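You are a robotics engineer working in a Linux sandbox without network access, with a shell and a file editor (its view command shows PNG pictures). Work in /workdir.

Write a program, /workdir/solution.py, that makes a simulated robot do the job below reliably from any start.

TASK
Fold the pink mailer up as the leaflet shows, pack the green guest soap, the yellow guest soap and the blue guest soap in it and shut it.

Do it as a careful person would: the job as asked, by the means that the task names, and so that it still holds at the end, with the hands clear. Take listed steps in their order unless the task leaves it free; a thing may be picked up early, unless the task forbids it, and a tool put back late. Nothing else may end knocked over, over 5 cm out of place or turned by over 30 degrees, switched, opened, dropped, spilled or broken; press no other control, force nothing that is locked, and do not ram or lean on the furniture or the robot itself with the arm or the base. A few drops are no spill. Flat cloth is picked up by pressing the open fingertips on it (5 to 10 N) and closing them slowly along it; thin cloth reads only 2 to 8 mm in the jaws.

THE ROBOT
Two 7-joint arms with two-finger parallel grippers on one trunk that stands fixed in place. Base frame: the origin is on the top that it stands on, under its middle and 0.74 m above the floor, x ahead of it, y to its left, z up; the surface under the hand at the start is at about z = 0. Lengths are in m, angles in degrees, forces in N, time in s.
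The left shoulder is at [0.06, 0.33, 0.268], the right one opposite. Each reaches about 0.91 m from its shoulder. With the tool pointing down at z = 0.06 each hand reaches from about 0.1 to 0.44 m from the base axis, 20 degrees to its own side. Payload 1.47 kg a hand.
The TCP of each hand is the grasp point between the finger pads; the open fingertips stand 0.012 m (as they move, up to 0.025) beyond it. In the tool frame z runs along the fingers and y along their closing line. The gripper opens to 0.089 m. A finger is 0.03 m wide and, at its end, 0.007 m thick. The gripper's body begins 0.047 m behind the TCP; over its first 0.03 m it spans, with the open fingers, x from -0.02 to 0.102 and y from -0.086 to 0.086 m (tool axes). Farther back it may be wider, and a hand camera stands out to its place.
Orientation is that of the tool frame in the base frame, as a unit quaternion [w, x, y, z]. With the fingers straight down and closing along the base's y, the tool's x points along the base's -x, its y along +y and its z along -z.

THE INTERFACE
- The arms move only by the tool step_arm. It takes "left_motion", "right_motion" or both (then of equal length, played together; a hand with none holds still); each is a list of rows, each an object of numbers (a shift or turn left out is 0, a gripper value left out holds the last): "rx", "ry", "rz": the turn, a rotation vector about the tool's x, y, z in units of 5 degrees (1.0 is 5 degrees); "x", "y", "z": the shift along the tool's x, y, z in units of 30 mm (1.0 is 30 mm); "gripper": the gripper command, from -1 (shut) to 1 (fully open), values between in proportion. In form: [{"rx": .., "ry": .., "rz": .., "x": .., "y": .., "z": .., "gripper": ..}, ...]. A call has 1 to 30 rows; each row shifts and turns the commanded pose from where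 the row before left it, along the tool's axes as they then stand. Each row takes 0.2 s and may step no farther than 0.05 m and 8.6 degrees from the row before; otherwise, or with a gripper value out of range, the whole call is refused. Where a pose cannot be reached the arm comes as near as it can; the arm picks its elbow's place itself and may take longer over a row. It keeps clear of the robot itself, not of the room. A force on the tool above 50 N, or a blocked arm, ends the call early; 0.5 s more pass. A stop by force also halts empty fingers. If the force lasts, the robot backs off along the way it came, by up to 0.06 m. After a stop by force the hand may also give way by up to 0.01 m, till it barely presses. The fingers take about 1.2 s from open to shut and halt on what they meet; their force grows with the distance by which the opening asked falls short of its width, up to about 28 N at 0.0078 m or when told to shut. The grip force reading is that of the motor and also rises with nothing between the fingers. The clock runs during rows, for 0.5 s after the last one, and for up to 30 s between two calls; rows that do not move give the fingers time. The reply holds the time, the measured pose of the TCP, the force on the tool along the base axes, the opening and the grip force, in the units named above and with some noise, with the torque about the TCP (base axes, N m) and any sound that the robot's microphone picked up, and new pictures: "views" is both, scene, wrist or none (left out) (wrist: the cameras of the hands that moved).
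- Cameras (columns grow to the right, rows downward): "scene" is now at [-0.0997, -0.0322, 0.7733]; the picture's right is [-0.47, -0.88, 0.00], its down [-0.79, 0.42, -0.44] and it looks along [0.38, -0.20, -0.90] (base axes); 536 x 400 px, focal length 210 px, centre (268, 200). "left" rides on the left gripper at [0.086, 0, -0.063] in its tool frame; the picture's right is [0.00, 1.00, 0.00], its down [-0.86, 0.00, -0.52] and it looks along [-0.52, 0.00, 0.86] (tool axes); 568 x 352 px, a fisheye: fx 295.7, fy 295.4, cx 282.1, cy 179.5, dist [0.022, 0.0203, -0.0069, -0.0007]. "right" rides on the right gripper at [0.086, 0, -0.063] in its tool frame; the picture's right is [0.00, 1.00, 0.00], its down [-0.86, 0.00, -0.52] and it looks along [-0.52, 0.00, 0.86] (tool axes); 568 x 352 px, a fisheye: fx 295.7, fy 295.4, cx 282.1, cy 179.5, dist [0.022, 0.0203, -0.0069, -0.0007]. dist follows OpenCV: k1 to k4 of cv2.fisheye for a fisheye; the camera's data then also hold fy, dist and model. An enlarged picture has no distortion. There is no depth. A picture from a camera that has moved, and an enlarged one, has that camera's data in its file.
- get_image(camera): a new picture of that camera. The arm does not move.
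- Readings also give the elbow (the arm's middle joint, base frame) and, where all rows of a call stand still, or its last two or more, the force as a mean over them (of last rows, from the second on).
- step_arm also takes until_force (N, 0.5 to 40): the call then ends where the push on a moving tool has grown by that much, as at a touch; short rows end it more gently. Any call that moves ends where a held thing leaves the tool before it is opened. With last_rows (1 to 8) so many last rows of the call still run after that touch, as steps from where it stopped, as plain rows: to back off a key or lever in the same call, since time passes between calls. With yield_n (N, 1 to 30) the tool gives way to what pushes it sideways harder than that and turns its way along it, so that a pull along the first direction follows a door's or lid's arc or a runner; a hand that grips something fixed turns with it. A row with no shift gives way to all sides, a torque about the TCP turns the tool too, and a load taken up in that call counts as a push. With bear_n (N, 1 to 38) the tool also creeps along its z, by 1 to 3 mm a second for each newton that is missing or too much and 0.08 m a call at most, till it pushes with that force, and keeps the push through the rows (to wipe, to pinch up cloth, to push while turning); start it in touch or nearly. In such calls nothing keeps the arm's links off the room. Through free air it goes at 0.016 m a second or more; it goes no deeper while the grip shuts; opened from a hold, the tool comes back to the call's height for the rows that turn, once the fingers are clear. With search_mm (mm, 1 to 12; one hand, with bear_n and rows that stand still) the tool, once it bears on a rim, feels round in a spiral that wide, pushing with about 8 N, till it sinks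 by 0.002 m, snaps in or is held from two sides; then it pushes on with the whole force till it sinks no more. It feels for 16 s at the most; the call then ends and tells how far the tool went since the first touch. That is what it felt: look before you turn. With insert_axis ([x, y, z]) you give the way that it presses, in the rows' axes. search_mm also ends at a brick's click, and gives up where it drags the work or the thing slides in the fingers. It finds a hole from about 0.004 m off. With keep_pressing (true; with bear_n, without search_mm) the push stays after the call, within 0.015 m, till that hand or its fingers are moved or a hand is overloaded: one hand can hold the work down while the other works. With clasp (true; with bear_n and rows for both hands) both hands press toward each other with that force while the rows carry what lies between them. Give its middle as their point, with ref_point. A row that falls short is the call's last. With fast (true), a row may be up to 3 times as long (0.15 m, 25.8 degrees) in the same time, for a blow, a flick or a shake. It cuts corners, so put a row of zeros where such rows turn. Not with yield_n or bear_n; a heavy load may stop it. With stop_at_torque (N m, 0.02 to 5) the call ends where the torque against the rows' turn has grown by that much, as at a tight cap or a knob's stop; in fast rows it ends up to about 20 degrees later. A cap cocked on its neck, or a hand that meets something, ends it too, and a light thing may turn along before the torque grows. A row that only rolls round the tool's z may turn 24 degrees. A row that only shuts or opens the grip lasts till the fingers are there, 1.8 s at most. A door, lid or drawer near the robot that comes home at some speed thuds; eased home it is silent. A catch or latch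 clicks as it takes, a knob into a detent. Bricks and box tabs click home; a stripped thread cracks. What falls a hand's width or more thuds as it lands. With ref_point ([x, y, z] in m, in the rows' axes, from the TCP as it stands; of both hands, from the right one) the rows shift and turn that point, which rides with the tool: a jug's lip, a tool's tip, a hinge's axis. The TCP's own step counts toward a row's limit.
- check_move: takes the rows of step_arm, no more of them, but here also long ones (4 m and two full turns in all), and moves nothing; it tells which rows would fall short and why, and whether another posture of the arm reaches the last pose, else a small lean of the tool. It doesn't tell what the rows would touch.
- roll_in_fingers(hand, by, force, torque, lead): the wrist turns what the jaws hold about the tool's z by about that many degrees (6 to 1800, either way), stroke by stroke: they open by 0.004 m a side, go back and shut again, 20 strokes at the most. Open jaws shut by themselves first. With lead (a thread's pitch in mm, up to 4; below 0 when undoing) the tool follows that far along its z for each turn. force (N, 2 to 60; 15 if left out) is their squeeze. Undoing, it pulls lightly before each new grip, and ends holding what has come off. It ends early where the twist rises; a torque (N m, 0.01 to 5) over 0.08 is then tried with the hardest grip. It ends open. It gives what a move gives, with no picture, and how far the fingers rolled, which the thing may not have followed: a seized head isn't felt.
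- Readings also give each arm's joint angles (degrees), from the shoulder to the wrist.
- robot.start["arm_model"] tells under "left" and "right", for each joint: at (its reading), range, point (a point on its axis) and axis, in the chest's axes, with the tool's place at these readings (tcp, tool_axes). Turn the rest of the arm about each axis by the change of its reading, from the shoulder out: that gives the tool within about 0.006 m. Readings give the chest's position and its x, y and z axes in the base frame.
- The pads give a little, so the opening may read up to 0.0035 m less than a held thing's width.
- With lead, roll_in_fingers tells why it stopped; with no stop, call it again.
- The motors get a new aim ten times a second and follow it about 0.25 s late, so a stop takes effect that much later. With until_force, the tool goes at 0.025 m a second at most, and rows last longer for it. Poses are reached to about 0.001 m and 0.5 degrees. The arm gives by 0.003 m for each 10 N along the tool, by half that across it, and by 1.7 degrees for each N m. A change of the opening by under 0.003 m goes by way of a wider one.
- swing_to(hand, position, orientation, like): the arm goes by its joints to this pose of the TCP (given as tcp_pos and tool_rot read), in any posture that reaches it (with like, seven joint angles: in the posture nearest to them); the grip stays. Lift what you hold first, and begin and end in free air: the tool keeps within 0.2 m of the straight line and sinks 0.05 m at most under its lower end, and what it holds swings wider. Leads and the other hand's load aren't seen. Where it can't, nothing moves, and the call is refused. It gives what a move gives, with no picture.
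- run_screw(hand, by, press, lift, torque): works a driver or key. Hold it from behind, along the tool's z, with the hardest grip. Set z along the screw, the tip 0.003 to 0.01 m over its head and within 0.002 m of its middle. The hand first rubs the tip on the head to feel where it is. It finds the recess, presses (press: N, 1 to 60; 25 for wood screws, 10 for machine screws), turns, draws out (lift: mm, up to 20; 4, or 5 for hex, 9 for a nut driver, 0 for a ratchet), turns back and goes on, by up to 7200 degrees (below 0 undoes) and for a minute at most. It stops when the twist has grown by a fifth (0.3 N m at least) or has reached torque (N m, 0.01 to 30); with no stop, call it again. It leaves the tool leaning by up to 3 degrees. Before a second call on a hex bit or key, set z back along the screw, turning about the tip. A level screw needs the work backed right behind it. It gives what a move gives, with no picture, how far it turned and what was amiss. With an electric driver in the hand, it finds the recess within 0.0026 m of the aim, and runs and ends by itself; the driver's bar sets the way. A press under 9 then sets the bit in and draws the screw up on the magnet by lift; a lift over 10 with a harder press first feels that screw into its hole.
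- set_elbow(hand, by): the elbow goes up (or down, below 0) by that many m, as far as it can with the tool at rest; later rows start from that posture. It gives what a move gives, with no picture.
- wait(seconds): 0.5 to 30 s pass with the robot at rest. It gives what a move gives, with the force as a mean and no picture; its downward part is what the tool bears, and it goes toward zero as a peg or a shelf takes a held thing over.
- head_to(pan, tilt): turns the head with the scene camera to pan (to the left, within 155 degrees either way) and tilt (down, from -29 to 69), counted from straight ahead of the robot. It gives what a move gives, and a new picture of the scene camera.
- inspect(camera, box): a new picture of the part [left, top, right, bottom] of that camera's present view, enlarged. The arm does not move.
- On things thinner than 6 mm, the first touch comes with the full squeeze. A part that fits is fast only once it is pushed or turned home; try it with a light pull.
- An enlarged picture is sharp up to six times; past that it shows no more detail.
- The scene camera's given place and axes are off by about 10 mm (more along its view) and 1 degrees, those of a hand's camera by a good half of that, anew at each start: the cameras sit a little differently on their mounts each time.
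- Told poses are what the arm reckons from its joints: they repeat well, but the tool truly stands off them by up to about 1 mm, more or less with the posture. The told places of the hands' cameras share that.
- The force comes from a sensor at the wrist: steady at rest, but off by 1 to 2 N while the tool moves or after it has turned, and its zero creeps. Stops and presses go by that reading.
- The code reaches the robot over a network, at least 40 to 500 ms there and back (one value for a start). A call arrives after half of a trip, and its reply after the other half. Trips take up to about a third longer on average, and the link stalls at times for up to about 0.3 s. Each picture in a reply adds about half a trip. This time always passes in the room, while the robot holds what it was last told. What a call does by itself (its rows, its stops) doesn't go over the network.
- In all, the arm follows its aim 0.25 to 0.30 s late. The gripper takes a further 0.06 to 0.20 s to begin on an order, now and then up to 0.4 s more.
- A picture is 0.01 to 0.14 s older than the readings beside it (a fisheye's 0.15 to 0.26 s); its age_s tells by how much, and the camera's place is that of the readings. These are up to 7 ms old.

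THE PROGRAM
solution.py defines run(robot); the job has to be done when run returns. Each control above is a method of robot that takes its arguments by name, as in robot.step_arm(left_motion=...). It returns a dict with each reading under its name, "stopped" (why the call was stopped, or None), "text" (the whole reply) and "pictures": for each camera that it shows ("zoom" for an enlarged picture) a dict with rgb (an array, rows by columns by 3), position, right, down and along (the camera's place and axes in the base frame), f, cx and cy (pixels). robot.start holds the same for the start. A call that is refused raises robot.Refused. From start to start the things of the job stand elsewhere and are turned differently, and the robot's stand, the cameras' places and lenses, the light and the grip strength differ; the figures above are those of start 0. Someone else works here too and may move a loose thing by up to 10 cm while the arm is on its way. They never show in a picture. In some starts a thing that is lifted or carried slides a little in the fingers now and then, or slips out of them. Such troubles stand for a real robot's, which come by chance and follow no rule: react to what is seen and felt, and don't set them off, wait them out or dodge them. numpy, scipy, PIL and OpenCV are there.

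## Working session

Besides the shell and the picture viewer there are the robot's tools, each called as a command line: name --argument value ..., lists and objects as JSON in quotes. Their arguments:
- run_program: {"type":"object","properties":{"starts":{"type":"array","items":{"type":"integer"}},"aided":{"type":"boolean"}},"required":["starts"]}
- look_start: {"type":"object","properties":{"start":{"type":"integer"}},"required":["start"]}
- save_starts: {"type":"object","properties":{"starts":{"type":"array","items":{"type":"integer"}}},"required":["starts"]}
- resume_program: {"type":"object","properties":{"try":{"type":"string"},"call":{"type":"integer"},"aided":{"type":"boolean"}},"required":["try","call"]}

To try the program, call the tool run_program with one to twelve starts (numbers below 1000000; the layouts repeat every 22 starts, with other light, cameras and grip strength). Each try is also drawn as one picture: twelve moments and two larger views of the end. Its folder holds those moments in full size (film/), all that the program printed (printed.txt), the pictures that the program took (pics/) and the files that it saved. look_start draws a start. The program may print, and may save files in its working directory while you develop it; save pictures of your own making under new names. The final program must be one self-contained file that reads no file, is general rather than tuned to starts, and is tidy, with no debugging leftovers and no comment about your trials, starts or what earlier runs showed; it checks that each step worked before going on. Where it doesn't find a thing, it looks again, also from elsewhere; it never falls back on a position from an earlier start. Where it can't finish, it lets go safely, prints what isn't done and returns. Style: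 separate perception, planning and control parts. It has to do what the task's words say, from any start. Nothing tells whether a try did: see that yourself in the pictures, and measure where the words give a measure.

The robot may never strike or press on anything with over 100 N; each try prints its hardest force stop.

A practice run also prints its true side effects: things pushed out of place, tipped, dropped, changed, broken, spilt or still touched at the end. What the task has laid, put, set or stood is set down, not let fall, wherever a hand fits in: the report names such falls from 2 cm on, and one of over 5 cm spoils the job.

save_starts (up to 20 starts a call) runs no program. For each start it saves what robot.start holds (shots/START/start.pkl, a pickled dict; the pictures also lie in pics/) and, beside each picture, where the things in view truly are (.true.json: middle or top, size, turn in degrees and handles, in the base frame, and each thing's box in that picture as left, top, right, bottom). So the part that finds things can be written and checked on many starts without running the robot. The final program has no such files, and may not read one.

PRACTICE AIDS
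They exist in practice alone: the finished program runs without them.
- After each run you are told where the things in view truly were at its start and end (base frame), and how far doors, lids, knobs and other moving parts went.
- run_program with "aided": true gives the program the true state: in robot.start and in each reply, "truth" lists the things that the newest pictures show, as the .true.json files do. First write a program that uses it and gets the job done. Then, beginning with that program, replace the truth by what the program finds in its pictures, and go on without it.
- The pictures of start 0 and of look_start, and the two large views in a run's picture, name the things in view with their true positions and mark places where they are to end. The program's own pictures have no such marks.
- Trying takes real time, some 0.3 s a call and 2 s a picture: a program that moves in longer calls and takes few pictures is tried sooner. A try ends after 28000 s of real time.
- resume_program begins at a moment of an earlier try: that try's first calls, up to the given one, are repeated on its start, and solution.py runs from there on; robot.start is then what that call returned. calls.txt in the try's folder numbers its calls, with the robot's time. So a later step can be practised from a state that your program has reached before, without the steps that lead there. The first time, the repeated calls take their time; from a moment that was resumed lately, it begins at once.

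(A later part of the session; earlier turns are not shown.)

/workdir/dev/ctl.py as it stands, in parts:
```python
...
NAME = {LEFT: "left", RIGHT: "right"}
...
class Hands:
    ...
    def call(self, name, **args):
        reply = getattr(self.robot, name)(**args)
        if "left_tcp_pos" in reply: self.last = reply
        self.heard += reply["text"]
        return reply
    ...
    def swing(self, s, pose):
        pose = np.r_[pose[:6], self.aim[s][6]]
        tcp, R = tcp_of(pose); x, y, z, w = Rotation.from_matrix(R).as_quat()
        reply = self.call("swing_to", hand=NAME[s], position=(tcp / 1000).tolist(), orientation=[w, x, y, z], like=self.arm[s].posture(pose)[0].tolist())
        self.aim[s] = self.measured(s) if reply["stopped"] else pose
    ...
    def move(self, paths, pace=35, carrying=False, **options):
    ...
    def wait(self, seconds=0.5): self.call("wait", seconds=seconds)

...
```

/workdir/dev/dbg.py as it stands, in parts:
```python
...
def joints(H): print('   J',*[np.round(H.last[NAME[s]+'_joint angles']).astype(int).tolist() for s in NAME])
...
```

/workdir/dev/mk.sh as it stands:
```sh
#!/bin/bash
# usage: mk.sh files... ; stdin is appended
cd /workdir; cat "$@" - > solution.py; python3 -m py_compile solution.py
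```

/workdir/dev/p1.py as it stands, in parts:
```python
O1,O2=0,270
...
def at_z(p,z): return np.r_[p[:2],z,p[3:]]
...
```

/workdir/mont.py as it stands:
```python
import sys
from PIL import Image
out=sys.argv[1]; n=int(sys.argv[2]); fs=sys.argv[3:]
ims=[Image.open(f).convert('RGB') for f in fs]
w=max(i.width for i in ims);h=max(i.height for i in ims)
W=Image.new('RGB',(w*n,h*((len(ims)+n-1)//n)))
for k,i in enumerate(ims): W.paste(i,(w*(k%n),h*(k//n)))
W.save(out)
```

```bash
cd /workdir && ls runs | tr '\n' ' '; for r in 030 031 032 033 038 039 040 041 042 047 048 051 054 061; do d=$(ls -d runs/${r}_*); echo "=== $d"; awk '/^def main/{p=1} p' $d/solution.py; done
```

```text
003_start8 004_start8 005_start17 006_start17 007_start17 008_start17 009_start17 010_start17 011_start17 012_start17 013_start17 014_start17 015_start16 016_start16 017_start16 018_start16 019_start16 020_start16 021_start16 022_start16 023_start16 024_start16 025_start16 026_start16 027_start16 028_start16 029_start19 030_start16 031_start16 032_start16 033_start16 034_start16 035_start16 036_start16 037_start16 038_start16 039_start16 040_start16 041_start16 042_start16 043_start16 044_start16 045_start16 046_start16 047_start16 048_start16 049_start16 050_start16 051_start16 052_start16 053_start16 054_start16 055_start16 056_start16 057_start16 058_start16 059_start16 060_start16 061_start16 === runs/030_start16
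def main(H):
    B=tr(H)
    lid_lift(H,B,RIGHT); B=tr(H)
    clasp(H,B,Frame(228,-10,-90),ang(H,'back wall'),ang(H,'lid')); B=tr(H)
    front_wall(H,B,RIGHT); B=tr(H)
    back_over(H,B,RIGHT,ang(H,'back wall')+.73*ang(H,'lid')); B=tr(H)
=== runs/031_start16
def main(H):
    B=tr(H); park(H,'yellow',(260,400)); B=tr(H)
    clasp(H,B,Frame(228,25,-90),ang(H,'back wall'),ang(H,'lid')); B=tr(H)
    front_wall(H,B,RIGHT); B=tr(H)
    back_over(H,B,RIGHT,ang(H,'back wall')+.73*ang(H,'lid')); B=tr(H)
=== runs/032_start16
def main(H):
    B=Frame(0,0,0); p=H.aim[LEFT].copy(); show(H,B)
    for z in (2,0,-0.6,-1.2,-1.8,-3):
        H.move({LEFT:at_z(p,z)},pace=1); print(z,H.measured(LEFT).round(1),H.force(LEFT),H.last['left_ft_torque'])
    for pace in (1,2,3):
        H.move({LEFT:at_z(p,10)}); H.move({LEFT:at_z(p,-1.8)},pace=pace); print(pace,H.measured(LEFT).round(1),H.force(LEFT))
=== runs/033_start16
def main(H):
    B=tr(H); H.move({s:home(s,O2) for s in NAME}); park(H,'yellow',(250,400)); B=tr(H);  park(H,'green',(250,500)); B=tr(H)
    clasp(H,B,Frame(228,25,-90),ang(H,'back wall'),ang(H,'lid')); B=tr(H)
    front_wall(H,B,RIGHT); B=tr(H)
    back_over(H,B,RIGHT,ang(H,'back wall')+.73*ang(H,'lid')); B=tr(H)
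=== runs/038_start16
def main(H):
    B=tr(H)
    h,l=RIGHT,LEFT
    hold=B.pose(h,-48,30,12,90,gap=WIDE)
    E=Edge(B,l,(74,-51.5),(0,-1),(1,0),53,O2,28,15,40.8)
    H.move({s:at_z(H.aim[s],220) for s in NAME})
    H.swing(h,home(h,90))
    over(H,{h:hold,l:up(E.pose(0,-5),10)},z=200)
    press(H,h,hold,32); show(H,B,'hold')
    pry(H,B,l,E,9,3.5,55,8,dbg=True)
    H.move({l:[E.pose(45,0,-1,6,0),E.pose(35,-3,-1,6,0),E.pose(25,-8,-1,6,0)]})
    hold2=B.pose(h,48,30,12,90,gap=WIDE)
    H.move({h:[hold,hold2]}); H.settle({h:hold2}); B=tr(H); press(H,h,hold2,28)
    def tip(R,a,e,dY=0):
        d,z=edge_path(R,a,e); return B.pose(l,72,-51.5-d-15+dY,z,O2)
    H.move({l:[tip(53,22,8,-5)]+[tip(53,a,8,1) for a in np.r_[22:143:8]]}); show(H,B,'142'); tr(H,cams=('scene',NAME[l]))
    H.move({l:[tip(53,a,7) for a in np.r_[135:70:-12]]+[tip(53,70,-20)]}); H.move({h:at_z(hold2,20)})
    H.move({s:at_z(H.aim[s],150) for s in NAME}); tr(H)
=== runs/039_start16
def main(H):
    B=tr(H); fw=ang(H,'front wall'); rest=ang(H,'back wall')+.73*ang(H,'lid')
    H.move({s:at_z(H.aim[s],200) for s in NAME}); H.move({RIGHT:home(RIGHT,90)}); H.move({RIGHT:home(RIGHT,O2)})
    back_over(H,B,RIGHT,rest); B=tr(H)
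    H.move({s:at_z(H.aim[s],230) for s in NAME})
    front_over(H,B,RIGHT,fw); B=tr(H)
    H.move({s:[at_z(H.aim[s],230),home(s,O2)] for s in NAME}); tr(H); zoom(H,B.point(0,0,50))
=== runs/040_start16
def main(H):
    B=tr(H); fw=ang(H,'front wall')
    reset(H,RIGHT)
    carry_tuck(H,LEFT,B,Frame(250,0,-90),ang(H,'back wall'),ang(H,'lid')); H.move({LEFT:home(LEFT,O2)}); B=tr(H)
    front_over(H,B,RIGHT,fw)
    H.move({s:[at_z(H.aim[s],230),home(s,O2)] for s in NAME}); tr(H); zoom(H,B.point(0,0,50))
=== runs/041_start16
def main(H):
    B=tr(H)
    front_over(H,B,RIGHT,23); tr(H)
    H.move({s:[at_z(H.aim[s],230),home(s,O2)] for s in NAME}); tr(H); zoom(H,B.point(0,0,50))
=== runs/042_start16
def main(H):
    B=tr(H)
    front_over(H,B,RIGHT,23); tr(H)
    H.move({s:[at_z(H.aim[s],230),home(s,O2)] for s in NAME}); tr(H); zoom(H,B.point(0,0,50))
=== runs/047_start16
def main(H):
    B=tr(H); front_over(H,B,RIGHT,78); H.move({s:[at_z(H.aim[s],230),home(s,O2)] for s in NAME}); B=tr(H)
    carry_tuck(H,LEFT,B,Frame(262,65,-90),78,8); H.move({LEFT:at_z(H.aim[LEFT],240)}); grip(H,{LEFT:0}); B=tr(H)
    back_over(H,B,RIGHT,84); B=tr(H); bw=fw=87
    hold=B.pose(LEFT,80,-20,12,O2,gap=WIDE); P=back_ear_path(B,RIGHT,bw)
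    over(H,{LEFT:hold},z=240); over(H,{RIGHT:P[0][0][0]},z=240); press(H,LEFT,hold,20)
    play(H,B,RIGHT,[sum(P,[])]); play(H,B,RIGHT,[sum(front_ear_path(B,RIGHT,fw),[])])
    restore(H,B,RIGHT); B=tr(H); side_lift(H,B,RIGHT); B=tr(H)
    side_roll(H,B,RIGHT,hold)
    H.move({RIGHT:[up(H.aim[RIGHT],100),home(RIGHT,O2)]}); tr(H); zoom(H,B.point(80,0,30),250)
=== runs/048_start16
def main(H):
    B=tr(H); bw=fw=87
    hold=B.pose(LEFT,80,-20,12,O2,gap=WIDE); P=back_ear_path(B,RIGHT,bw)
    over(H,{LEFT:hold},z=240); over(H,{RIGHT:P[0][0][0]},z=240); press(H,LEFT,hold,20)
    for P in (P,front_ear_path(B,RIGHT,fw)):
        play(H,B,RIGHT,[sum(P[:-1],[])]); H.wait(5); play(H,B,RIGHT,P[-1:])
    side_lift(H,B,RIGHT); B=tr(H); restore(H,B,RIGHT); B=tr(H); H.move({RIGHT:up(H.aim[RIGHT],40)}); H.move({RIGHT:B.pose(RIGHT,220,-20,120,O2)})
    side_roll(H,B,RIGHT,hold)
    H.move({RIGHT:[up(H.aim[RIGHT],100),home(RIGHT,O2)]}); tr(H); zoom(H,B.point(80,0,30),250)
def joints(H): pass
=== runs/051_start16
def main(H):
    B=tr(H); s=RIGHT
    grip(H,{s:0})
    c=lambda z:B.pose(s,97,-22,z,O2)
    over(H,{s:c(70)},z=230)
    for z in (58,56,55,53,51,49):
        H.move({s:c(z)},pace=1.5); show(H,B,'z%d'%z); tr(H,cams=('right',))
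    H.move({RIGHT:[up(H.aim[RIGHT],100)]}); tr(H); H.move({RIGHT:home(RIGHT,O2)}); zoom(H,B.point(80,0,30),250)
=== runs/054_start16
def main(H):
    B=tr(H); s=LEFT; H.aim[s][6]=0; H.aim[RIGHT][6]=0
    side_lift(H,B,s); B=tr(H); restore(H,B,s); B=tr(H); H.move({s:B.pose(s,220,-20,120,O2)})
    side_roll(H,B,s)
    grip(H,{RIGHT:30}); H.move({s:[at_z(H.aim[s],230),home(s,O2)] for s in NAME}); tr(H); zoom(H,B.point(0,0,30),350)
=== runs/061_start16
def main(H):
    B=tr(H); s=LEFT; wall=90; H.aim[s][6]=0; H.aim[-s][6]=0; lid,tuck=36,50
    def f(l,t,off=0):
        a=wall+l+t; lean=np.interp(a,[200,240],[15,0])
        if a<195: return B.pose(s,-25,*tuck_point(wall,l,t,45.7,1.5+off),O2,back=-lean)
        return B.pose(s,-25,*tuck_point(wall,l,t,30.7,1.5+off),O2,back=-lean,at=(-15,0,0))
    def go(way):
        for a,b in zip(way,way[1:]):
            H.move({s:[f(*p) for p in np.linspace(a,b,9)]}); show(H,B,str(b)); tr(H,cams=('scene',NAME[s]))
    top=lambda l,off=0:B.pose(s,-25,*(lid_point(wall,l,88,-1.5-off)),O2,at=(15,0,0))
    H.move({s:[up(f(lid,tuck),40),up(f(lid,tuck),8)]})
    go([(lid,tuck),(57,70),(58,115),(65,115),(70,111)])
    p=H.aim[s]+np.r_[spin(B.yaw)@[0,-14],-1,0,0,0,0]; H.move({s:p},pace=3); tr(H); H.move({s:up(p,70)}); tr(H)
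    H.move({s:[top(66,25)]+[top(l) for l in np.r_[66:94:2]]}); show(H,B,'shut'); tr(H); H.move({s:up(H.aim[s],80)},pace=5); tr(H); H.wait(30); tr(H)
    H.move({-s:up(H.aim[-s],50)},pace=3); H.move({k:at_z(H.aim[k],240) for k in NAME}); H.move({s:home(s,O2)+np.r_[0,100,0,0,0,0,0]}); H.wait(30); tr(H); zoom(H,B.point(0,0,50),350)
```

View /workdir/start0/pics/000_scene.png

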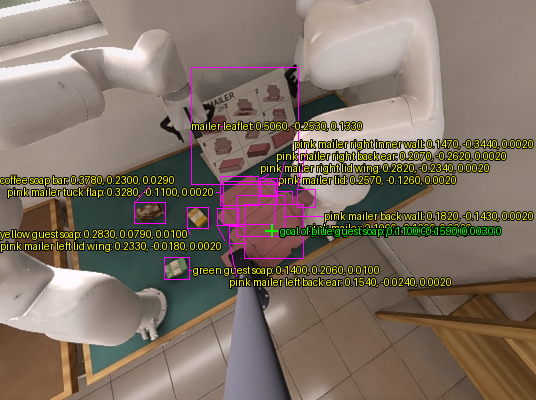

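```bash
cd /workdir && ls shots/3 shots/3/pics && python3 mont.py /tmp/m.png 3 shots/{3,5,19,12,9,16}/pics/000_scene.png && for r in 021 022 023 028 029 052 053 055 056 060; do d=$(ls -d runs/${r}_*); echo "=== $d"; awk '/^def (main|park)/{p=1} p' $d/solution.py | head -40; done; cat dev/soapdev.py
```

```text
shots/3:
pics
start.pkl

shots/3/pics:
000_left.json
000_left.png
000_left.true.json
000_right.json
000_right.png
000_right.true.json
000_scene.json
000_scene.png
000_scene.true.json
=== runs/021_start16
def main(H):
    for s in NAME: H.swing(s,home(s,O2))
    B=tr(H); L=Frame(90,-10,-90)
    clasp(H,B,L); B=tr(H)
    lid_lift(H,B,RIGHT); tr(H)
=== runs/022_start16
def main(H):
    for s in NAME: H.swing(s,home(s,O2))
    B=tr(H)
    for L in (Frame(70,-10,-90),Frame(110,-40,-70),Frame(90,-10,-90)):
        clasp(H,B,L); B=tr(H)
    H.move({s:home(s,O2) for s in NAME})
    for g0,g in ((0,88.8),(0,60),(88.8,60),(0,30),(0,0)):
        p=lambda z,out=0,g=g:B.pose(RIGHT,0,140,z,O2,gap=g,out=out)
        H.move({RIGHT:p(20,g=g0)}); H.wait(1); H.move({RIGHT:p(20)}); H.wait(1); H.move({RIGHT:p(-2)},pace=6); show(H,B,g); print(H.last['right_grip_force'])
        H.move({RIGHT:[p(-2),p(1+g*.03,4),p(1+g*.03,4),p(10,4),p(20)]},pace=3)
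=== runs/023_start16
def main(H):
    B=tr(H)
    lid_lift(H,B,RIGHT); tr(H)
=== runs/028_start16
def main(H):
    B=Frame(0,0,0); p=H.aim[LEFT].copy(); show(H,B)
    for z in (6,3,1,0):
        H.move({LEFT:at_z(p,z)},until_force=6,pace=1); show(H,B); print(H.last['left_ft_torque'])
        if np.linalg.norm(H.force(LEFT))>5: break
    H.move({RIGHT:[up(H.aim[RIGHT],40),np.r_[200,-200,60,130,30,-30,WIDE]]})
    H.call('get_image',camera='right'); H.call('get_image',camera='left'); zoom(H,[30,40,50],350)
    H.move({LEFT:[up(p,20),up(p,20)+[60,60,0,0,0,0,0],np.r_[170,120,60,-150,35,25,0]]}); H.call('get_image',camera='left')
=== runs/029_start19
def main(H):
    import pickle
    H.swing(LEFT,np.r_[260,330,260,-90,0,0,0]); H.swing(RIGHT,np.r_[260,-150,200,0,0,0,0])
    H.move({LEFT:np.r_[260,130,200,-90,0,0,WIDE],RIGHT:np.r_[260,-150,130,0,0,0,0]})
    H.swing(LEFT,np.r_[260,130,150,90,0,0,WIDE])
    H.move({LEFT:np.r_[260,70,130,90,0,52,WIDE]})
    out=[]
    for az,g in ((0,0),(90,0),(90,WIDE)):
        H.move({RIGHT:np.r_[260,-170,130,az,0,0,g]}); H.wait(1.5)
        out.append((H.call('get_image',camera='left')['pictures']['left'],H.measured(RIGHT)))
    H.move({RIGHT:np.r_[300,-270,200,90,0,0,WIDE],LEFT:np.r_[230,40,60,10,40,7,WIDE]})
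    out.append((H.call('get_image',camera='left')['pictures']['left'],None))
    pickle.dump(out,open('hand.pkl','wb'))
=== runs/052_start16
def main(H):
    B=tr(H); H.aim[LEFT][6]=WIDE; H.move({LEFT:[up(H.aim[LEFT],100),home(LEFT,O2)]}); grip(H,{LEFT:0,RIGHT:30})
    L=Frame(260,-60,-90)
    g=lambda F,z,gap:F.pose(RIGHT,99.7,-22,z,O2,gap=gap)
    over(H,{RIGHT:g(B,18,30)},z=240); grip(H,{RIGHT:0}); H.move({RIGHT:[g(B,19,0),g(L,19,0),g(L,16,0)]},pace=8); show(H,L,'hold')
    B=tr(H); s=LEFT; P=back_ear_path(B,s,87)
    over(H,{s:P[0][0][0]},z=240)
    for P in (P,front_ear_path(B,s,87)):
        play(H,B,s,[sum(P[:-1],[])]); H.wait(5); play(H,B,s,P[-1:])
    side_lift(H,B,s); B=tr(H); restore(H,B,s); B=tr(H); H.move({s:B.pose(s,220,-20,120,O2)})
    side_roll(H,B,s)
    grip(H,{RIGHT:30}); H.move({s:[at_z(H.aim[s],100),home(s,O2)] for s in NAME}); tr(H); zoom(H,B.point(0,0,30),350)
=== runs/053_start16
def main(H):
    B=Frame(260,-59,-89.3); s=LEFT; H.aim[s][6]=0; joints(H); show(H,B); print(H.measured(s).round(1))
    p=H.aim[s].copy()
    for z in (6,3.5,2,1,0,-1,-2,-3):
        H.move({s:at_z(p,z)}); show(H,B,str(z)); joints(H)
    H.move({s:at_z(p,10)})
    H.move({s:[at_z(p,z) for z in (6,3.5,2,1,0,-1,-2)]}); show(H,B,'quick')
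=== runs/055_start16
def main(H):
    B=tr(H); T={'green guest soap':dict(centre=[.251,.5,.01],yaw=-135),'yellow guest soap':dict(centre=[.174,.283,.01],yaw=32),'blue guest soap':dict(centre=[.217,-.326,.01],yaw=120)}
    print({k:(v['centre'],v['yaw'],v.get('size')) for k,v in H.T.items() if 'soap' in k})
    for n,X in (('green',-55),('blue',55),('yellow',0)):
        H.T=T; pack(H,B,n,X); tr(H)
    zoom(H,B.point(0,0,30),350)
=== runs/056_start16
def main(H):
    for s in (LEFT,RIGHT):
        B=tr(H); wing(H,B,s,88,8,163)
    B=tr(H); s=RIGHT
    Y0,z0=tuck_point(88,8,1,45.7)
    f=lambda Y,z:B.pose(s,0,Y,z,O2)
    over(H,{s:f(Y0,z0+10)},z=240); H.move({s:f(Y0,z0-1)},pace=1.5); show(H,B,'top')
    for ts in ((5,10),(15,20),(25,30,35,40),(50,60,70),(80,90,100)):
        P=[]
        for t in ts:
            Y,z=tuck_point(88,8+min(t,6),t,45.7); P.append(f(Y,z-np.interp(t,[0,15,50],[1,3,0])))
        H.move({s:P},pace=3); show(H,B,'t%d'%t); tr(H)
    H.move({s:up(H.aim[s],80)},pace=6); tr(H); zoom(H,B.point(0,0,80),350)
=== runs/060_start16
def main(H):
    B=tr(H); reset(H,LEFT); carry_tuck(H,LEFT,B,Frame(245,130,-90),88,6); H.move({LEFT:at_z(H.aim[LEFT],250)}); B=tr(H); shut(H,B,LEFT,88,6)
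def park(H,name,xy):
    t=H.T[name+' guest soap']; c=np.array(t['centre'])*1000; s=LEFT if c[1]>0 else RIGHT
    def P(xy,z,g,az):
        d=np.array(xy)-H.arm[s].points[0][:2]; r=np.linalg.norm(d); lean=max(0,math.degrees(math.asin((235-r)/260))) if r<235 else 0
        return np.r_[xy,z,az,d/r*lean,g]
    b=math.degrees(math.atan2(*(c[:2]-H.arm[s].points[0][:2])[::-1])); az=b+(t['yaw']-b+90)%180-90
    H.swing(s,P(c[:2],150,0,az)); H.move({s:[P(c[:2],150,70,az),P(c[:2],50,70,az)]}); p=P(c[:2],0,70,az); z=3-lowest(p)
    H.move({s:P(c[:2],z+3,70,az)},pace=15); H.move({s:P(c[:2],z+3,38,az)}); H.wait(1); print('gap',H.gap(s)); q=P(c[:2],z+3,38,az); d=np.r_[np.array(xy)-c[:2],0,0,0,0,0]
    H.move({s:[up(q,60),up(q,60)+d,q+d]},pace=20); H.move({s:[np.r_[(q+d)[:6],65]]}); H.wait(1); H.move({s:up(H.aim[s],100)})
```

View /tmp/m.png

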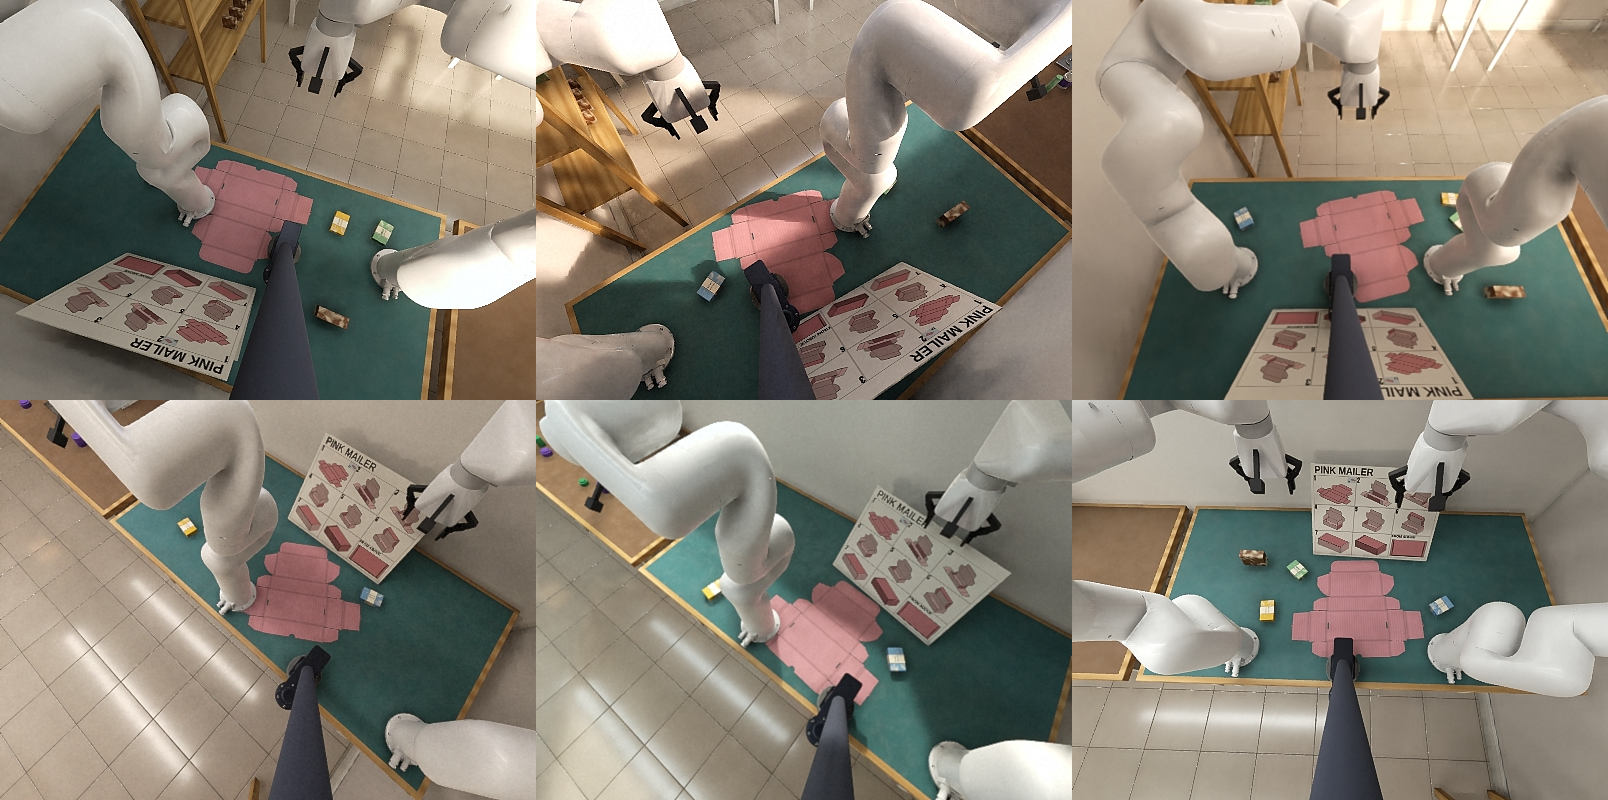

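```bash
cd /workdir
dev/mk.sh dev/ctl.py dev/dbg.py dev/p1.py <<'EOF'
def main(H):
    import pickle
    out=[]
    def shot(tag,cams=('left','right')):
        for c in cams:
            r=H.call('get_image',camera=c); out.append((tag,c,r['pictures'][c],r.get('truth'),{k:v for k,v in H.last.items() if k not in('pictures','truth')}))
    def P(s,x,y,z,az,lx,ly): return np.array([x,-s*y,z,-s*az,lx,-s*ly,0.])
    H.move({s:np.r_[at_z(H.aim[s],max(300,H.aim[s][2]))[:6],0] for s in NAME})
    H.call('head_to',pan=0,tilt=69)
    for s in sorted(NAME,key=lambda s:s*H.aim[s][1]): H.swing(s,P(s,280,400,290,0,0,-20))
    H.wait(); shot('outer',('left','right','scene')); joints(H)
    H.move({s:[P(s,280,200,290,0,-5,20),P(s,200,130,290,90,0,0)] for s in NAME}); H.wait(); shot('b',('left','right','scene')); joints(H)
    H.move({s:P(s,280,200,290,0,-5,20) for s in NAME}); H.wait(); shot('a'); joints(H)
    H.move({s:P(s,270,280,240,-180,15,25) for s in NAME}); H.wait(); shot('look',('left','right','scene')); joints(H)
    r=H.call('inspect',camera='scene',box=[148,110,388,290]); out.append(('zoom','scene',r['pictures']['zoom'],r.get('truth'),None))
    pickle.dump(out,open('survey.pkl','wb'))
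EOF
```

```text
(no output)
```

run_program --starts '[9,3,12,5]' --aided true

```text
start 9: the program ran to its end; ended at 28 s after 19 calls; force stops 0; side effects: none; picture: runs/062_start9/film.png
truly, at the start (base frame, m): pink mailer middle [0.11, 0.151, 0.002], turned -95.0 degrees; green guest soap middle [0.214, 0.475, 0.01], turned -135.0 degrees; pink mailer inside top [0.114, 0.15, 0.003], turned -95.0 degrees; yellow guest soap middle [0.058, 0.537, 0.01], turned -12.0 degrees; blue guest soap middle [0.22, -0.076, 0.01], turned -143.0 degrees; mailer leaflet middle [0.456, 0.052, 0.133], turned -100.0 degrees; pink mailer tuck flap middle [0.336, 0.13, 0.002], turned to -0.0 degrees (shut 90.0, open 0.0); pink mailer right lid wing middle [0.254, 0.026, 0.002], turned to 0.0 degrees (shut 90.0, open 0.0); pink mailer lid middle [0.264, 0.136, 0.002], turned to -0.0 degrees (shut 90.0, open 0.0); pink mailer right back ear middle [0.175, 0.022, 0.002], turned to 0.0 degrees (shut 90.0, open 0.0); pink mailer left lid wing middle [0.275, 0.247, 0.002], turned to 0.0 degrees (shut 90.0, open 0.0); pink mailer back wall middle [0.188, 0.143, 0.002], turned to -0.0 degrees (shut 90.0, open 0.0); coffee soap bar middle [0.378, 0.53, 0.029], turned -92.0 degrees
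truly, at the end (base frame, m): pink mailer middle [0.11, 0.151, 0.002], turned -95.0 degrees; green guest soap middle [0.214, 0.475, 0.01], turned -135.0 degrees; pink mailer inside top [0.114, 0.15, 0.003], turned -95.0 degrees; yellow guest soap middle [0.058, 0.537, 0.01], turned -12.0 degrees; blue guest soap middle [0.22, -0.076, 0.01], turned -143.0 degrees; pink mailer left lid wing middle [0.275, 0.247, 0.002], turned to 0.0 degrees (shut 90.0, open 0.0); pink mailer left back ear middle [0.198, 0.265, 0.002], turned to 0.0 degrees (shut 90.0, open 0.0); pink mailer lid middle [0.264, 0.136, 0.002], turned to -0.0 degrees (shut 90.0, open 0.0); pink mailer tuck flap middle [0.336, 0.13, 0.002], turned to -0.0 degrees (shut 90.0, open 0.0); pink mailer back wall middle [0.188, 0.143, 0.002], turned to -0.0 degrees (shut 90.0, open 0.0); pink mailer left outer wall middle [0.122, 0.28, 0.002], turned to -0.0 degrees (shut 90.0, open 0.0); mailer leaflet middle [0.456, 0.052, 0.133], turned -100.0 degrees; pink mailer left wall top middle [0.125, 0.31, 0.002], turned to -0.0 degrees (shut 90.0, open 0.0); pink mailer left inner wall middle [0.128, 0.339, 0.002], turned to 0.0 degrees (shut 90.0, open 0.0); pink mailer right lid wing middle [0.254, 0.026, 0.002], turned to 0.0 degrees (shut 90.0, open 0.0); pink mailer left front ear middle [0.045, 0.279, 0.002], turned to -0.0 degrees (shut 90.0, open 0.0)
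truly, parts that move: pink mailer tuck flap turns from 90 (shut) to 0 (open) degrees: -0 at the start, -0 to -0 on the way, -0 at the end; pink mailer right lid wing turns from 90 (shut) to 0 (open) degrees: 0 at the start, 0 to 0 on the way, 0 at the end; pink mailer lid turns from 90 (shut) to 0 (open) degrees: -0 at the start, -0 to -0 on the way, -0 at the end; pink mailer right back ear turns from 90 (shut) to 0 (open) degrees: 0 at the start, 0 to 0 on the way, 0 at the end; pink mailer left lid wing turns from 90 (shut) to 0 (open) degrees: 0 at the start, 0 to 0 on the way, 0 at the end; pink mailer back wall turns from 90 (shut) to 0 (open) degrees: -0 at the start, -0 to -0 on the way, -0 at the end; pink mailer left back ear turns from 90 (shut) to 0 (open) degrees: 0 at the start, 0 to 0 on the way, 0 at the end; pink mailer left inner wall turns from 90 (shut) to 0 (open) degrees: 0 at the start, 0 to 0 on the way, 0 at the end
   J [4, -53, 1, 146, -19, 89, 6] [4, -53, 1, 146, -19, 89, 6]
   J [-9, -65, 34, 138, 31, 101, 103] [-9, -65, 34, 138, 31, 101, 103]
   J [16, -58, -2, 150, 17, 78, 12] [16, -58, -2, 150, 17, 78, 12]
  #18 the right forearm leant on something, up to 69 N | stopped in row 13 (right hand): the arm was blocked (forearm on something outside); the commanded pose is now the measured one
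TROUBLE stopped in row 13 (right hand): the arm was blocked (forearm on something outside); the commanded pose is now the measured one [195, 295, 135]
   J [38, -59, -26, 150, 0, 81, -56] [34, -57, -24, 149, 2, 81, -59]

start 3: the program ran to its end; ended at 33 s after 24 calls; force stops 0; side effects: none; picture: runs/062_start3/film.png
truly, at the start (base frame, m): pink mailer middle [0.146, 0.171, 0.002], turned 92.0 degrees; green guest soap middle [0.164, -0.28, 0.01], turned -13.0 degrees; pink mailer inside top [0.142, 0.171, 0.003], turned 92.0 degrees; yellow guest soap middle [0.148, -0.144, 0.01], turned 175.0 degrees; blue guest soap middle [0.097, 0.501, 0.01], turned -23.0 degrees; pink mailer left front ear middle [0.228, 0.052, 0.002], turned to -0.0 degrees (shut 90.0, open 0.0); pink mailer front wall middle [0.224, 0.174, 0.002], turned to 0.0 degrees (shut 90.0, open 0.0); pink mailer left outer wall middle [0.151, 0.041, 0.002], turned to -0.0 degrees (shut 90.0, open 0.0); pink mailer left wall top middle [0.153, 0.011, 0.002], turned to -0.0 degrees (shut 90.0, open 0.0); pink mailer left inner wall middle [0.154, -0.018, 0.002], turned to 0.0 degrees (shut 90.0, open 0.0); pink mailer right front ear middle [0.217, 0.296, 0.002], turned to -0.0 degrees (shut 90.0, open 0.0); pink mailer left back ear middle [0.074, 0.045, 0.002], turned to 0.0 degrees (shut 90.0, open 0.0); pink mailer right inner wall middle [0.138, 0.359, 0.002], turned to 0.0 degrees (shut 90.0, open 0.0); pink mailer back wall middle [0.068, 0.168, 0.002], turned to -0.0 degrees (shut 90.0, open 0.0)
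truly, at the end (base frame, m): pink mailer middle [0.146, 0.171, 0.002], turned 92.0 degrees; green guest soap middle [0.164, -0.28, 0.01], turned -13.0 degrees; pink mailer inside top [0.142, 0.171, 0.003], turned 92.0 degrees; yellow guest soap middle [0.148, -0.144, 0.01], turned 175.0 degrees; blue guest soap middle [0.097, 0.501, 0.01], turned -23.0 degrees; pink mailer right front ear middle [0.217, 0.296, 0.002], turned to -0.0 degrees (shut 90.0, open 0.0); pink mailer front wall middle [0.224, 0.174, 0.002], turned to 0.0 degrees (shut 90.0, open 0.0); pink mailer right outer wall middle [0.14, 0.301, 0.002], turned to -0.0 degrees (shut 90.0, open 0.0); pink mailer right wall top middle [0.139, 0.331, 0.002], turned to 0.0 degrees (shut 90.0, open 0.0); pink mailer right inner wall middle [0.138, 0.359, 0.002], turned to 0.0 degrees (shut 90.0, open 0.0); pink mailer right back ear middle [0.064, 0.29, 0.002], turned to 0.0 degrees (shut 90.0, open 0.0); pink mailer back wall middle [0.068, 0.168, 0.002], turned to -0.0 degrees (shut 90.0, open 0.0); pink mailer left front ear middle [0.228, 0.052, 0.002], turned to -0.0 degrees (shut 90.0, open 0.0); pink mailer left outer wall middle [0.151, 0.041, 0.002], turned to -0.0 degrees (shut 90.0, open 0.0); pink mailer right lid wing middle [-0.014, 0.275, 0.002], turned to 0.0 degrees (shut 90.0, open 0.0); pink mailer left inner wall middle [0.154, -0.018, 0.002], turned to 0.0 degrees (shut 90.0, open 0.0)
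truly, parts that move: pink mailer left front ear turns from 90 (shut) to 0 (open) degrees: -0 at the start, -0 to -0 on the way, -0 at the end; pink mailer front wall turns from 90 (shut) to 0 (open) degrees: 0 at the start, 0 to 0 on the way, 0 at the end; pink mailer left outer wall turns from 90 (shut) to 0 (open) degrees: -0 at the start, -0 to -0 on the way, -0 at the end; pink mailer left wall top turns from 90 (shut) to 0 (open) degrees: -0 at the start, -0 to -0 on the way, -0 at the end; pink mailer left inner wall turns from 90 (shut) to 0 (open) degrees: 0 at the start, 0 to 0 on the way, 0 at the end; pink mailer right front ear turns from 90 (shut) to 0 (open) degrees: -0 at the start, -0 to -0 on the way, -0 at the end; pink mailer left back ear turns from 90 (shut) to 0 (open) degrees: 0 at the start, 0 to 0 on the way, 0 at the end; pink mailer right inner wall turns from 90 (shut) to 0 (open) degrees: 0 at the start, 0 to 0 on the way, 0 at the end
   J [4, -53, 1, 146, -19, 89, 5] [4, -53, 1, 146, -19, 89, 6]
   J [-10, -66, 34, 138, 31, 101, 103] [-10, -65, 34, 138, 31, 101, 103]
   J [15, -58, -2, 150, 17, 78, 12] [16, -58, -2, 150, 17, 78, 12]
   J [66, -77, -52, 145, -22, 94, -138] [66, -77, -52, 145, -22, 94, -138]

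start 12: the program ran to its end; ended at 17 s after 10 calls; force stops 0; side effects: none; picture: runs/062_start12/film.png
truly, at the start (base frame, m): pink mailer middle [0.155, 0.151, 0.002], turned -59.0 degrees; green guest soap middle [0.233, 0.556, 0.01], turned -136.0 degrees; pink mailer inside top [0.159, 0.153, 0.003], turned -59.0 degrees; yellow guest soap middle [0.13, 0.664, 0.01], turned 79.0 degrees; blue guest soap middle [0.348, -0.021, 0.01], turned -76.0 degrees; mailer leaflet middle [0.511, 0.195, 0.133], turned -91.0 degrees; pink mailer right lid wing middle [0.346, 0.138, 0.002], turned to 0.0 degrees (shut 90.0, open 0.0); pink mailer right back ear middle [0.284, 0.087, 0.002], turned to 0.0 degrees (shut 90.0, open 0.0); pink mailer right inner wall middle [0.254, -0.01, 0.002], turned to 0.0 degrees (shut 90.0, open 0.0); pink mailer right wall top middle [0.239, 0.015, 0.002], turned to 0.0 degrees (shut 90.0, open 0.0); pink mailer right outer wall middle [0.223, 0.04, 0.002], turned to -0.0 degrees (shut 90.0, open 0.0); pink mailer lid middle [0.287, 0.232, 0.002], turned to -0.0 degrees (shut 90.0, open 0.0); pink mailer tuck flap middle [0.349, 0.27, 0.002], turned to -0.0 degrees (shut 90.0, open 0.0); pink mailer back wall middle [0.222, 0.192, 0.002], turned to -0.0 degrees (shut 90.0, open 0.0); pink mailer right front ear middle [0.154, 0.007, 0.002], turned to -0.0 degrees (shut 90.0, open 0.0); coffee soap bar middle [0.378, 0.63, 0.029], turned -92.0 degrees
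truly, at the end (base frame, m): pink mailer middle [0.155, 0.151, 0.002], turned -59.0 degrees; green guest soap middle [0.233, 0.556, 0.01], turned -136.0 degrees; pink mailer inside top [0.159, 0.153, 0.003], turned -59.0 degrees; yellow guest soap middle [0.13, 0.664, 0.01], turned 79.0 degrees; blue guest soap middle [0.348, -0.021, 0.01], turned -76.0 degrees; pink mailer lid middle [0.287, 0.232, 0.002], turned to -0.0 degrees (shut 90.0, open 0.0); pink mailer tuck flap middle [0.349, 0.27, 0.002], turned to -0.0 degrees (shut 90.0, open 0.0); pink mailer back wall middle [0.222, 0.192, 0.002], turned to -0.0 degrees (shut 90.0, open 0.0); pink mailer left lid wing middle [0.23, 0.327, 0.002], turned to 0.0 degrees (shut 90.0, open 0.0); mailer leaflet middle [0.511, 0.195, 0.133], turned -91.0 degrees; pink mailer left back ear middle [0.157, 0.296, 0.002], turned to 0.0 degrees (shut 90.0, open 0.0); pink mailer right lid wing middle [0.346, 0.138, 0.002], turned to 0.0 degrees (shut 90.0, open 0.0); pink mailer right back ear middle [0.284, 0.087, 0.002], turned to 0.0 degrees (shut 90.0, open 0.0); pink mailer left outer wall middle [0.087, 0.262, 0.002], turned to -0.0 degrees (shut 90.0, open 0.0); pink mailer right outer wall middle [0.223, 0.04, 0.002], turned to -0.0 degrees (shut 90.0, open 0.0); pink mailer front wall middle [0.089, 0.111, 0.002], turned to 0.0 degrees (shut 90.0, open 0.0)
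truly, parts that move: pink mailer right lid wing turns from 90 (shut) to 0 (open) degrees: 0 at the start, 0 to 0 on the way, 0 at the end; pink mailer right back ear turns from 90 (shut) to 0 (open) degrees: 0 at the start, 0 to 0 on the way, 0 at the end; pink mailer right inner wall turns from 90 (shut) to 0 (open) degrees: 0 at the start, 0 to 0 on the way, 0 at the end; pink mailer right wall top turns from 90 (shut) to 0 (open) degrees: 0 at the start, 0 to 0 on the way, 0 at the end; pink mailer right outer wall turns from 90 (shut) to 0 (open) degrees: -0 at the start, -0 to -0 on the way, -0 at the end; pink mailer lid turns from 90 (shut) to 0 (open) degrees: -0 at the start, -0 to -0 on the way, -0 at the end; pink mailer tuck flap turns from 90 (shut) to 0 (open) degrees: -0 at the start, -0 to -0 on the way, -0 at the end; pink mailer back wall turns from 90 (shut) to 0 (open) degrees: -0 at the start, -0 to -0 on the way, -0 at the end
   J [4, -53, 1, 146, -19, 89, 6] [4, -53, 1, 146, -19, 89, 6]
  #9 the right forearm leant on something, up to 44 N | stopped in row 6 (right hand): the arm was blocked (forearm on something outside); the commanded pose is now the measured one
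TROUBLE stopped in row 6 (right hand): the arm was blocked (forearm on something outside); the commanded pose is now the measured one [195, 293, 135]
   J [12, -56, -1, 146, 8, 84, 11] [8, -56, 2, 146, 9, 84, 9]

start 5: the program ran to its end; ended at 28 s after 19 calls; force stops 0; side effects: none; picture: runs/062_start5/film.png
truly, at the start (base frame, m): pink mailer middle [0.141, -0.133, 0.002], turned 71.0 degrees; green guest soap middle [0.072, -0.49, 0.01], turned -75.0 degrees; pink mailer inside top [0.137, -0.131, 0.003], turned 71.0 degrees; yellow guest soap middle [0.227, -0.483, 0.01], turned -163.0 degrees; blue guest soap middle [0.11, 0.125, 0.01], turned -66.0 degrees; pink mailer right front ear middle [0.252, -0.041, 0.002], turned to -0.0 degrees (shut 90.0, open 0.0); coffee soap bar middle [-0.128, -0.58, 0.029], turned 88.0 degrees; pink mailer front wall middle [0.215, -0.158, 0.002], turned to 0.0 degrees (shut 90.0, open 0.0); pink mailer right outer wall middle [0.182, -0.01, 0.002], turned to -0.0 degrees (shut 90.0, open 0.0); pink mailer right wall top middle [0.192, 0.019, 0.002], turned to -0.0 degrees (shut 90.0, open 0.0); pink mailer right inner wall middle [0.201, 0.046, 0.002], turned to -0.0 degrees (shut 90.0, open 0.0); pink mailer right back ear middle [0.107, 0.007, 0.002], turned to 0.0 degrees (shut 90.0, open 0.0); pink mailer left front ear middle [0.175, -0.273, 0.002], turned to -0.0 degrees (shut 90.0, open 0.0); pink mailer back wall middle [0.067, -0.108, 0.002], turned to -0.0 degrees (shut 90.0, open 0.0); pink mailer left outer wall middle [0.1, -0.256, 0.002], turned to -0.0 degrees (shut 90.0, open 0.0)
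truly, at the end (base frame, m): pink mailer middle [0.141, -0.133, 0.002], turned 71.0 degrees; green guest soap middle [0.072, -0.49, 0.01], turned -75.0 degrees; pink mailer inside top [0.137, -0.131, 0.003], turned 71.0 degrees; yellow guest soap middle [0.227, -0.483, 0.01], turned -163.0 degrees; blue guest soap middle [0.11, 0.125, 0.01], turned -66.0 degrees; pink mailer front wall middle [0.215, -0.158, 0.002], turned to 0.0 degrees (shut 90.0, open 0.0); pink mailer left front ear middle [0.175, -0.273, 0.002], turned to -0.0 degrees (shut 90.0, open 0.0); pink mailer left outer wall middle [0.1, -0.256, 0.002], turned to -0.0 degrees (shut 90.0, open 0.0); pink mailer right front ear middle [0.252, -0.041, 0.002], turned to -0.0 degrees (shut 90.0, open 0.0); pink mailer right inner wall middle [0.201, 0.046, 0.002], turned to -0.0 degrees (shut 90.0, open 0.0); pink mailer left wall top middle [0.09, -0.284, 0.002], turned to -0.0 degrees (shut 90.0, open 0.0); pink mailer left inner wall middle [0.081, -0.312, 0.002], turned to -0.0 degrees (shut 90.0, open 0.0); pink mailer right wall top middle [0.192, 0.019, 0.002], turned to -0.0 degrees (shut 90.0, open 0.0); pink mailer right outer wall middle [0.182, -0.01, 0.002], turned to -0.0 degrees (shut 90.0, open 0.0); pink mailer back wall middle [0.067, -0.108, 0.002], turned to -0.0 degrees (shut 90.0, open 0.0); pink mailer left back ear middle [0.029, -0.224, 0.002], turned to 0.0 degrees (shut 90.0, open 0.0)
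truly, parts that move: pink mailer right front ear turns from 90 (shut) to 0 (open) degrees: -0 at the start, -0 to -0 on the way, -0 at the end; pink mailer front wall turns from 90 (shut) to 0 (open) degrees: 0 at the start, 0 to 0 on the way, 0 at the end; pink mailer right outer wall turns from 90 (shut) to 0 (open) degrees: -0 at the start, -0 to -0 on the way, -0 at the end; pink mailer right wall top turns from 90 (shut) to 0 (open) degrees: -0 at the start, -0 to -0 on the way, -0 at the end; pink mailer right inner wall turns from 90 (shut) to 0 (open) degrees: -0 at the start, -0 to -0 on the way, -0 at the end; pink mailer right back ear turns from 90 (shut) to 0 (open) degrees: 0 at the start, 0 to 0 on the way, 0 at the end; pink mailer left front ear turns from 90 (shut) to 0 (open) degrees: -0 at the start, -0 to -0 on the way, -0 at the end; pink mailer back wall turns from 90 (shut) to 0 (open) degrees: -0 at the start, -0 to -0 on the way, -0 at the end
   J [4, -53, 1, 146, -19, 89, 6] [4, -52, 1, 146, -19, 89, 6]
   J [-10, -65, 34, 138, 31, 101, 103] [-10, -65, 34, 138, 32, 101, 103]
   J [16, -58, -2, 150, 17, 78, 12] [15, -58, -2, 150, 17, 78, 12]
  #18 the left forearm leant on something, up to 36 N | stopped in row 6 (left hand): the arm was blocked (forearm on something outside); the commanded pose is now the measured one
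TROUBLE stopped in row 6 (left hand): the arm was blocked (forearm on something outside); the commanded pose is now the measured one [195, 295, 135]
   J [20, -56, -9, 150, 13, 79, -17] [24, -57, -11, 150, 10, 78, -15]
```

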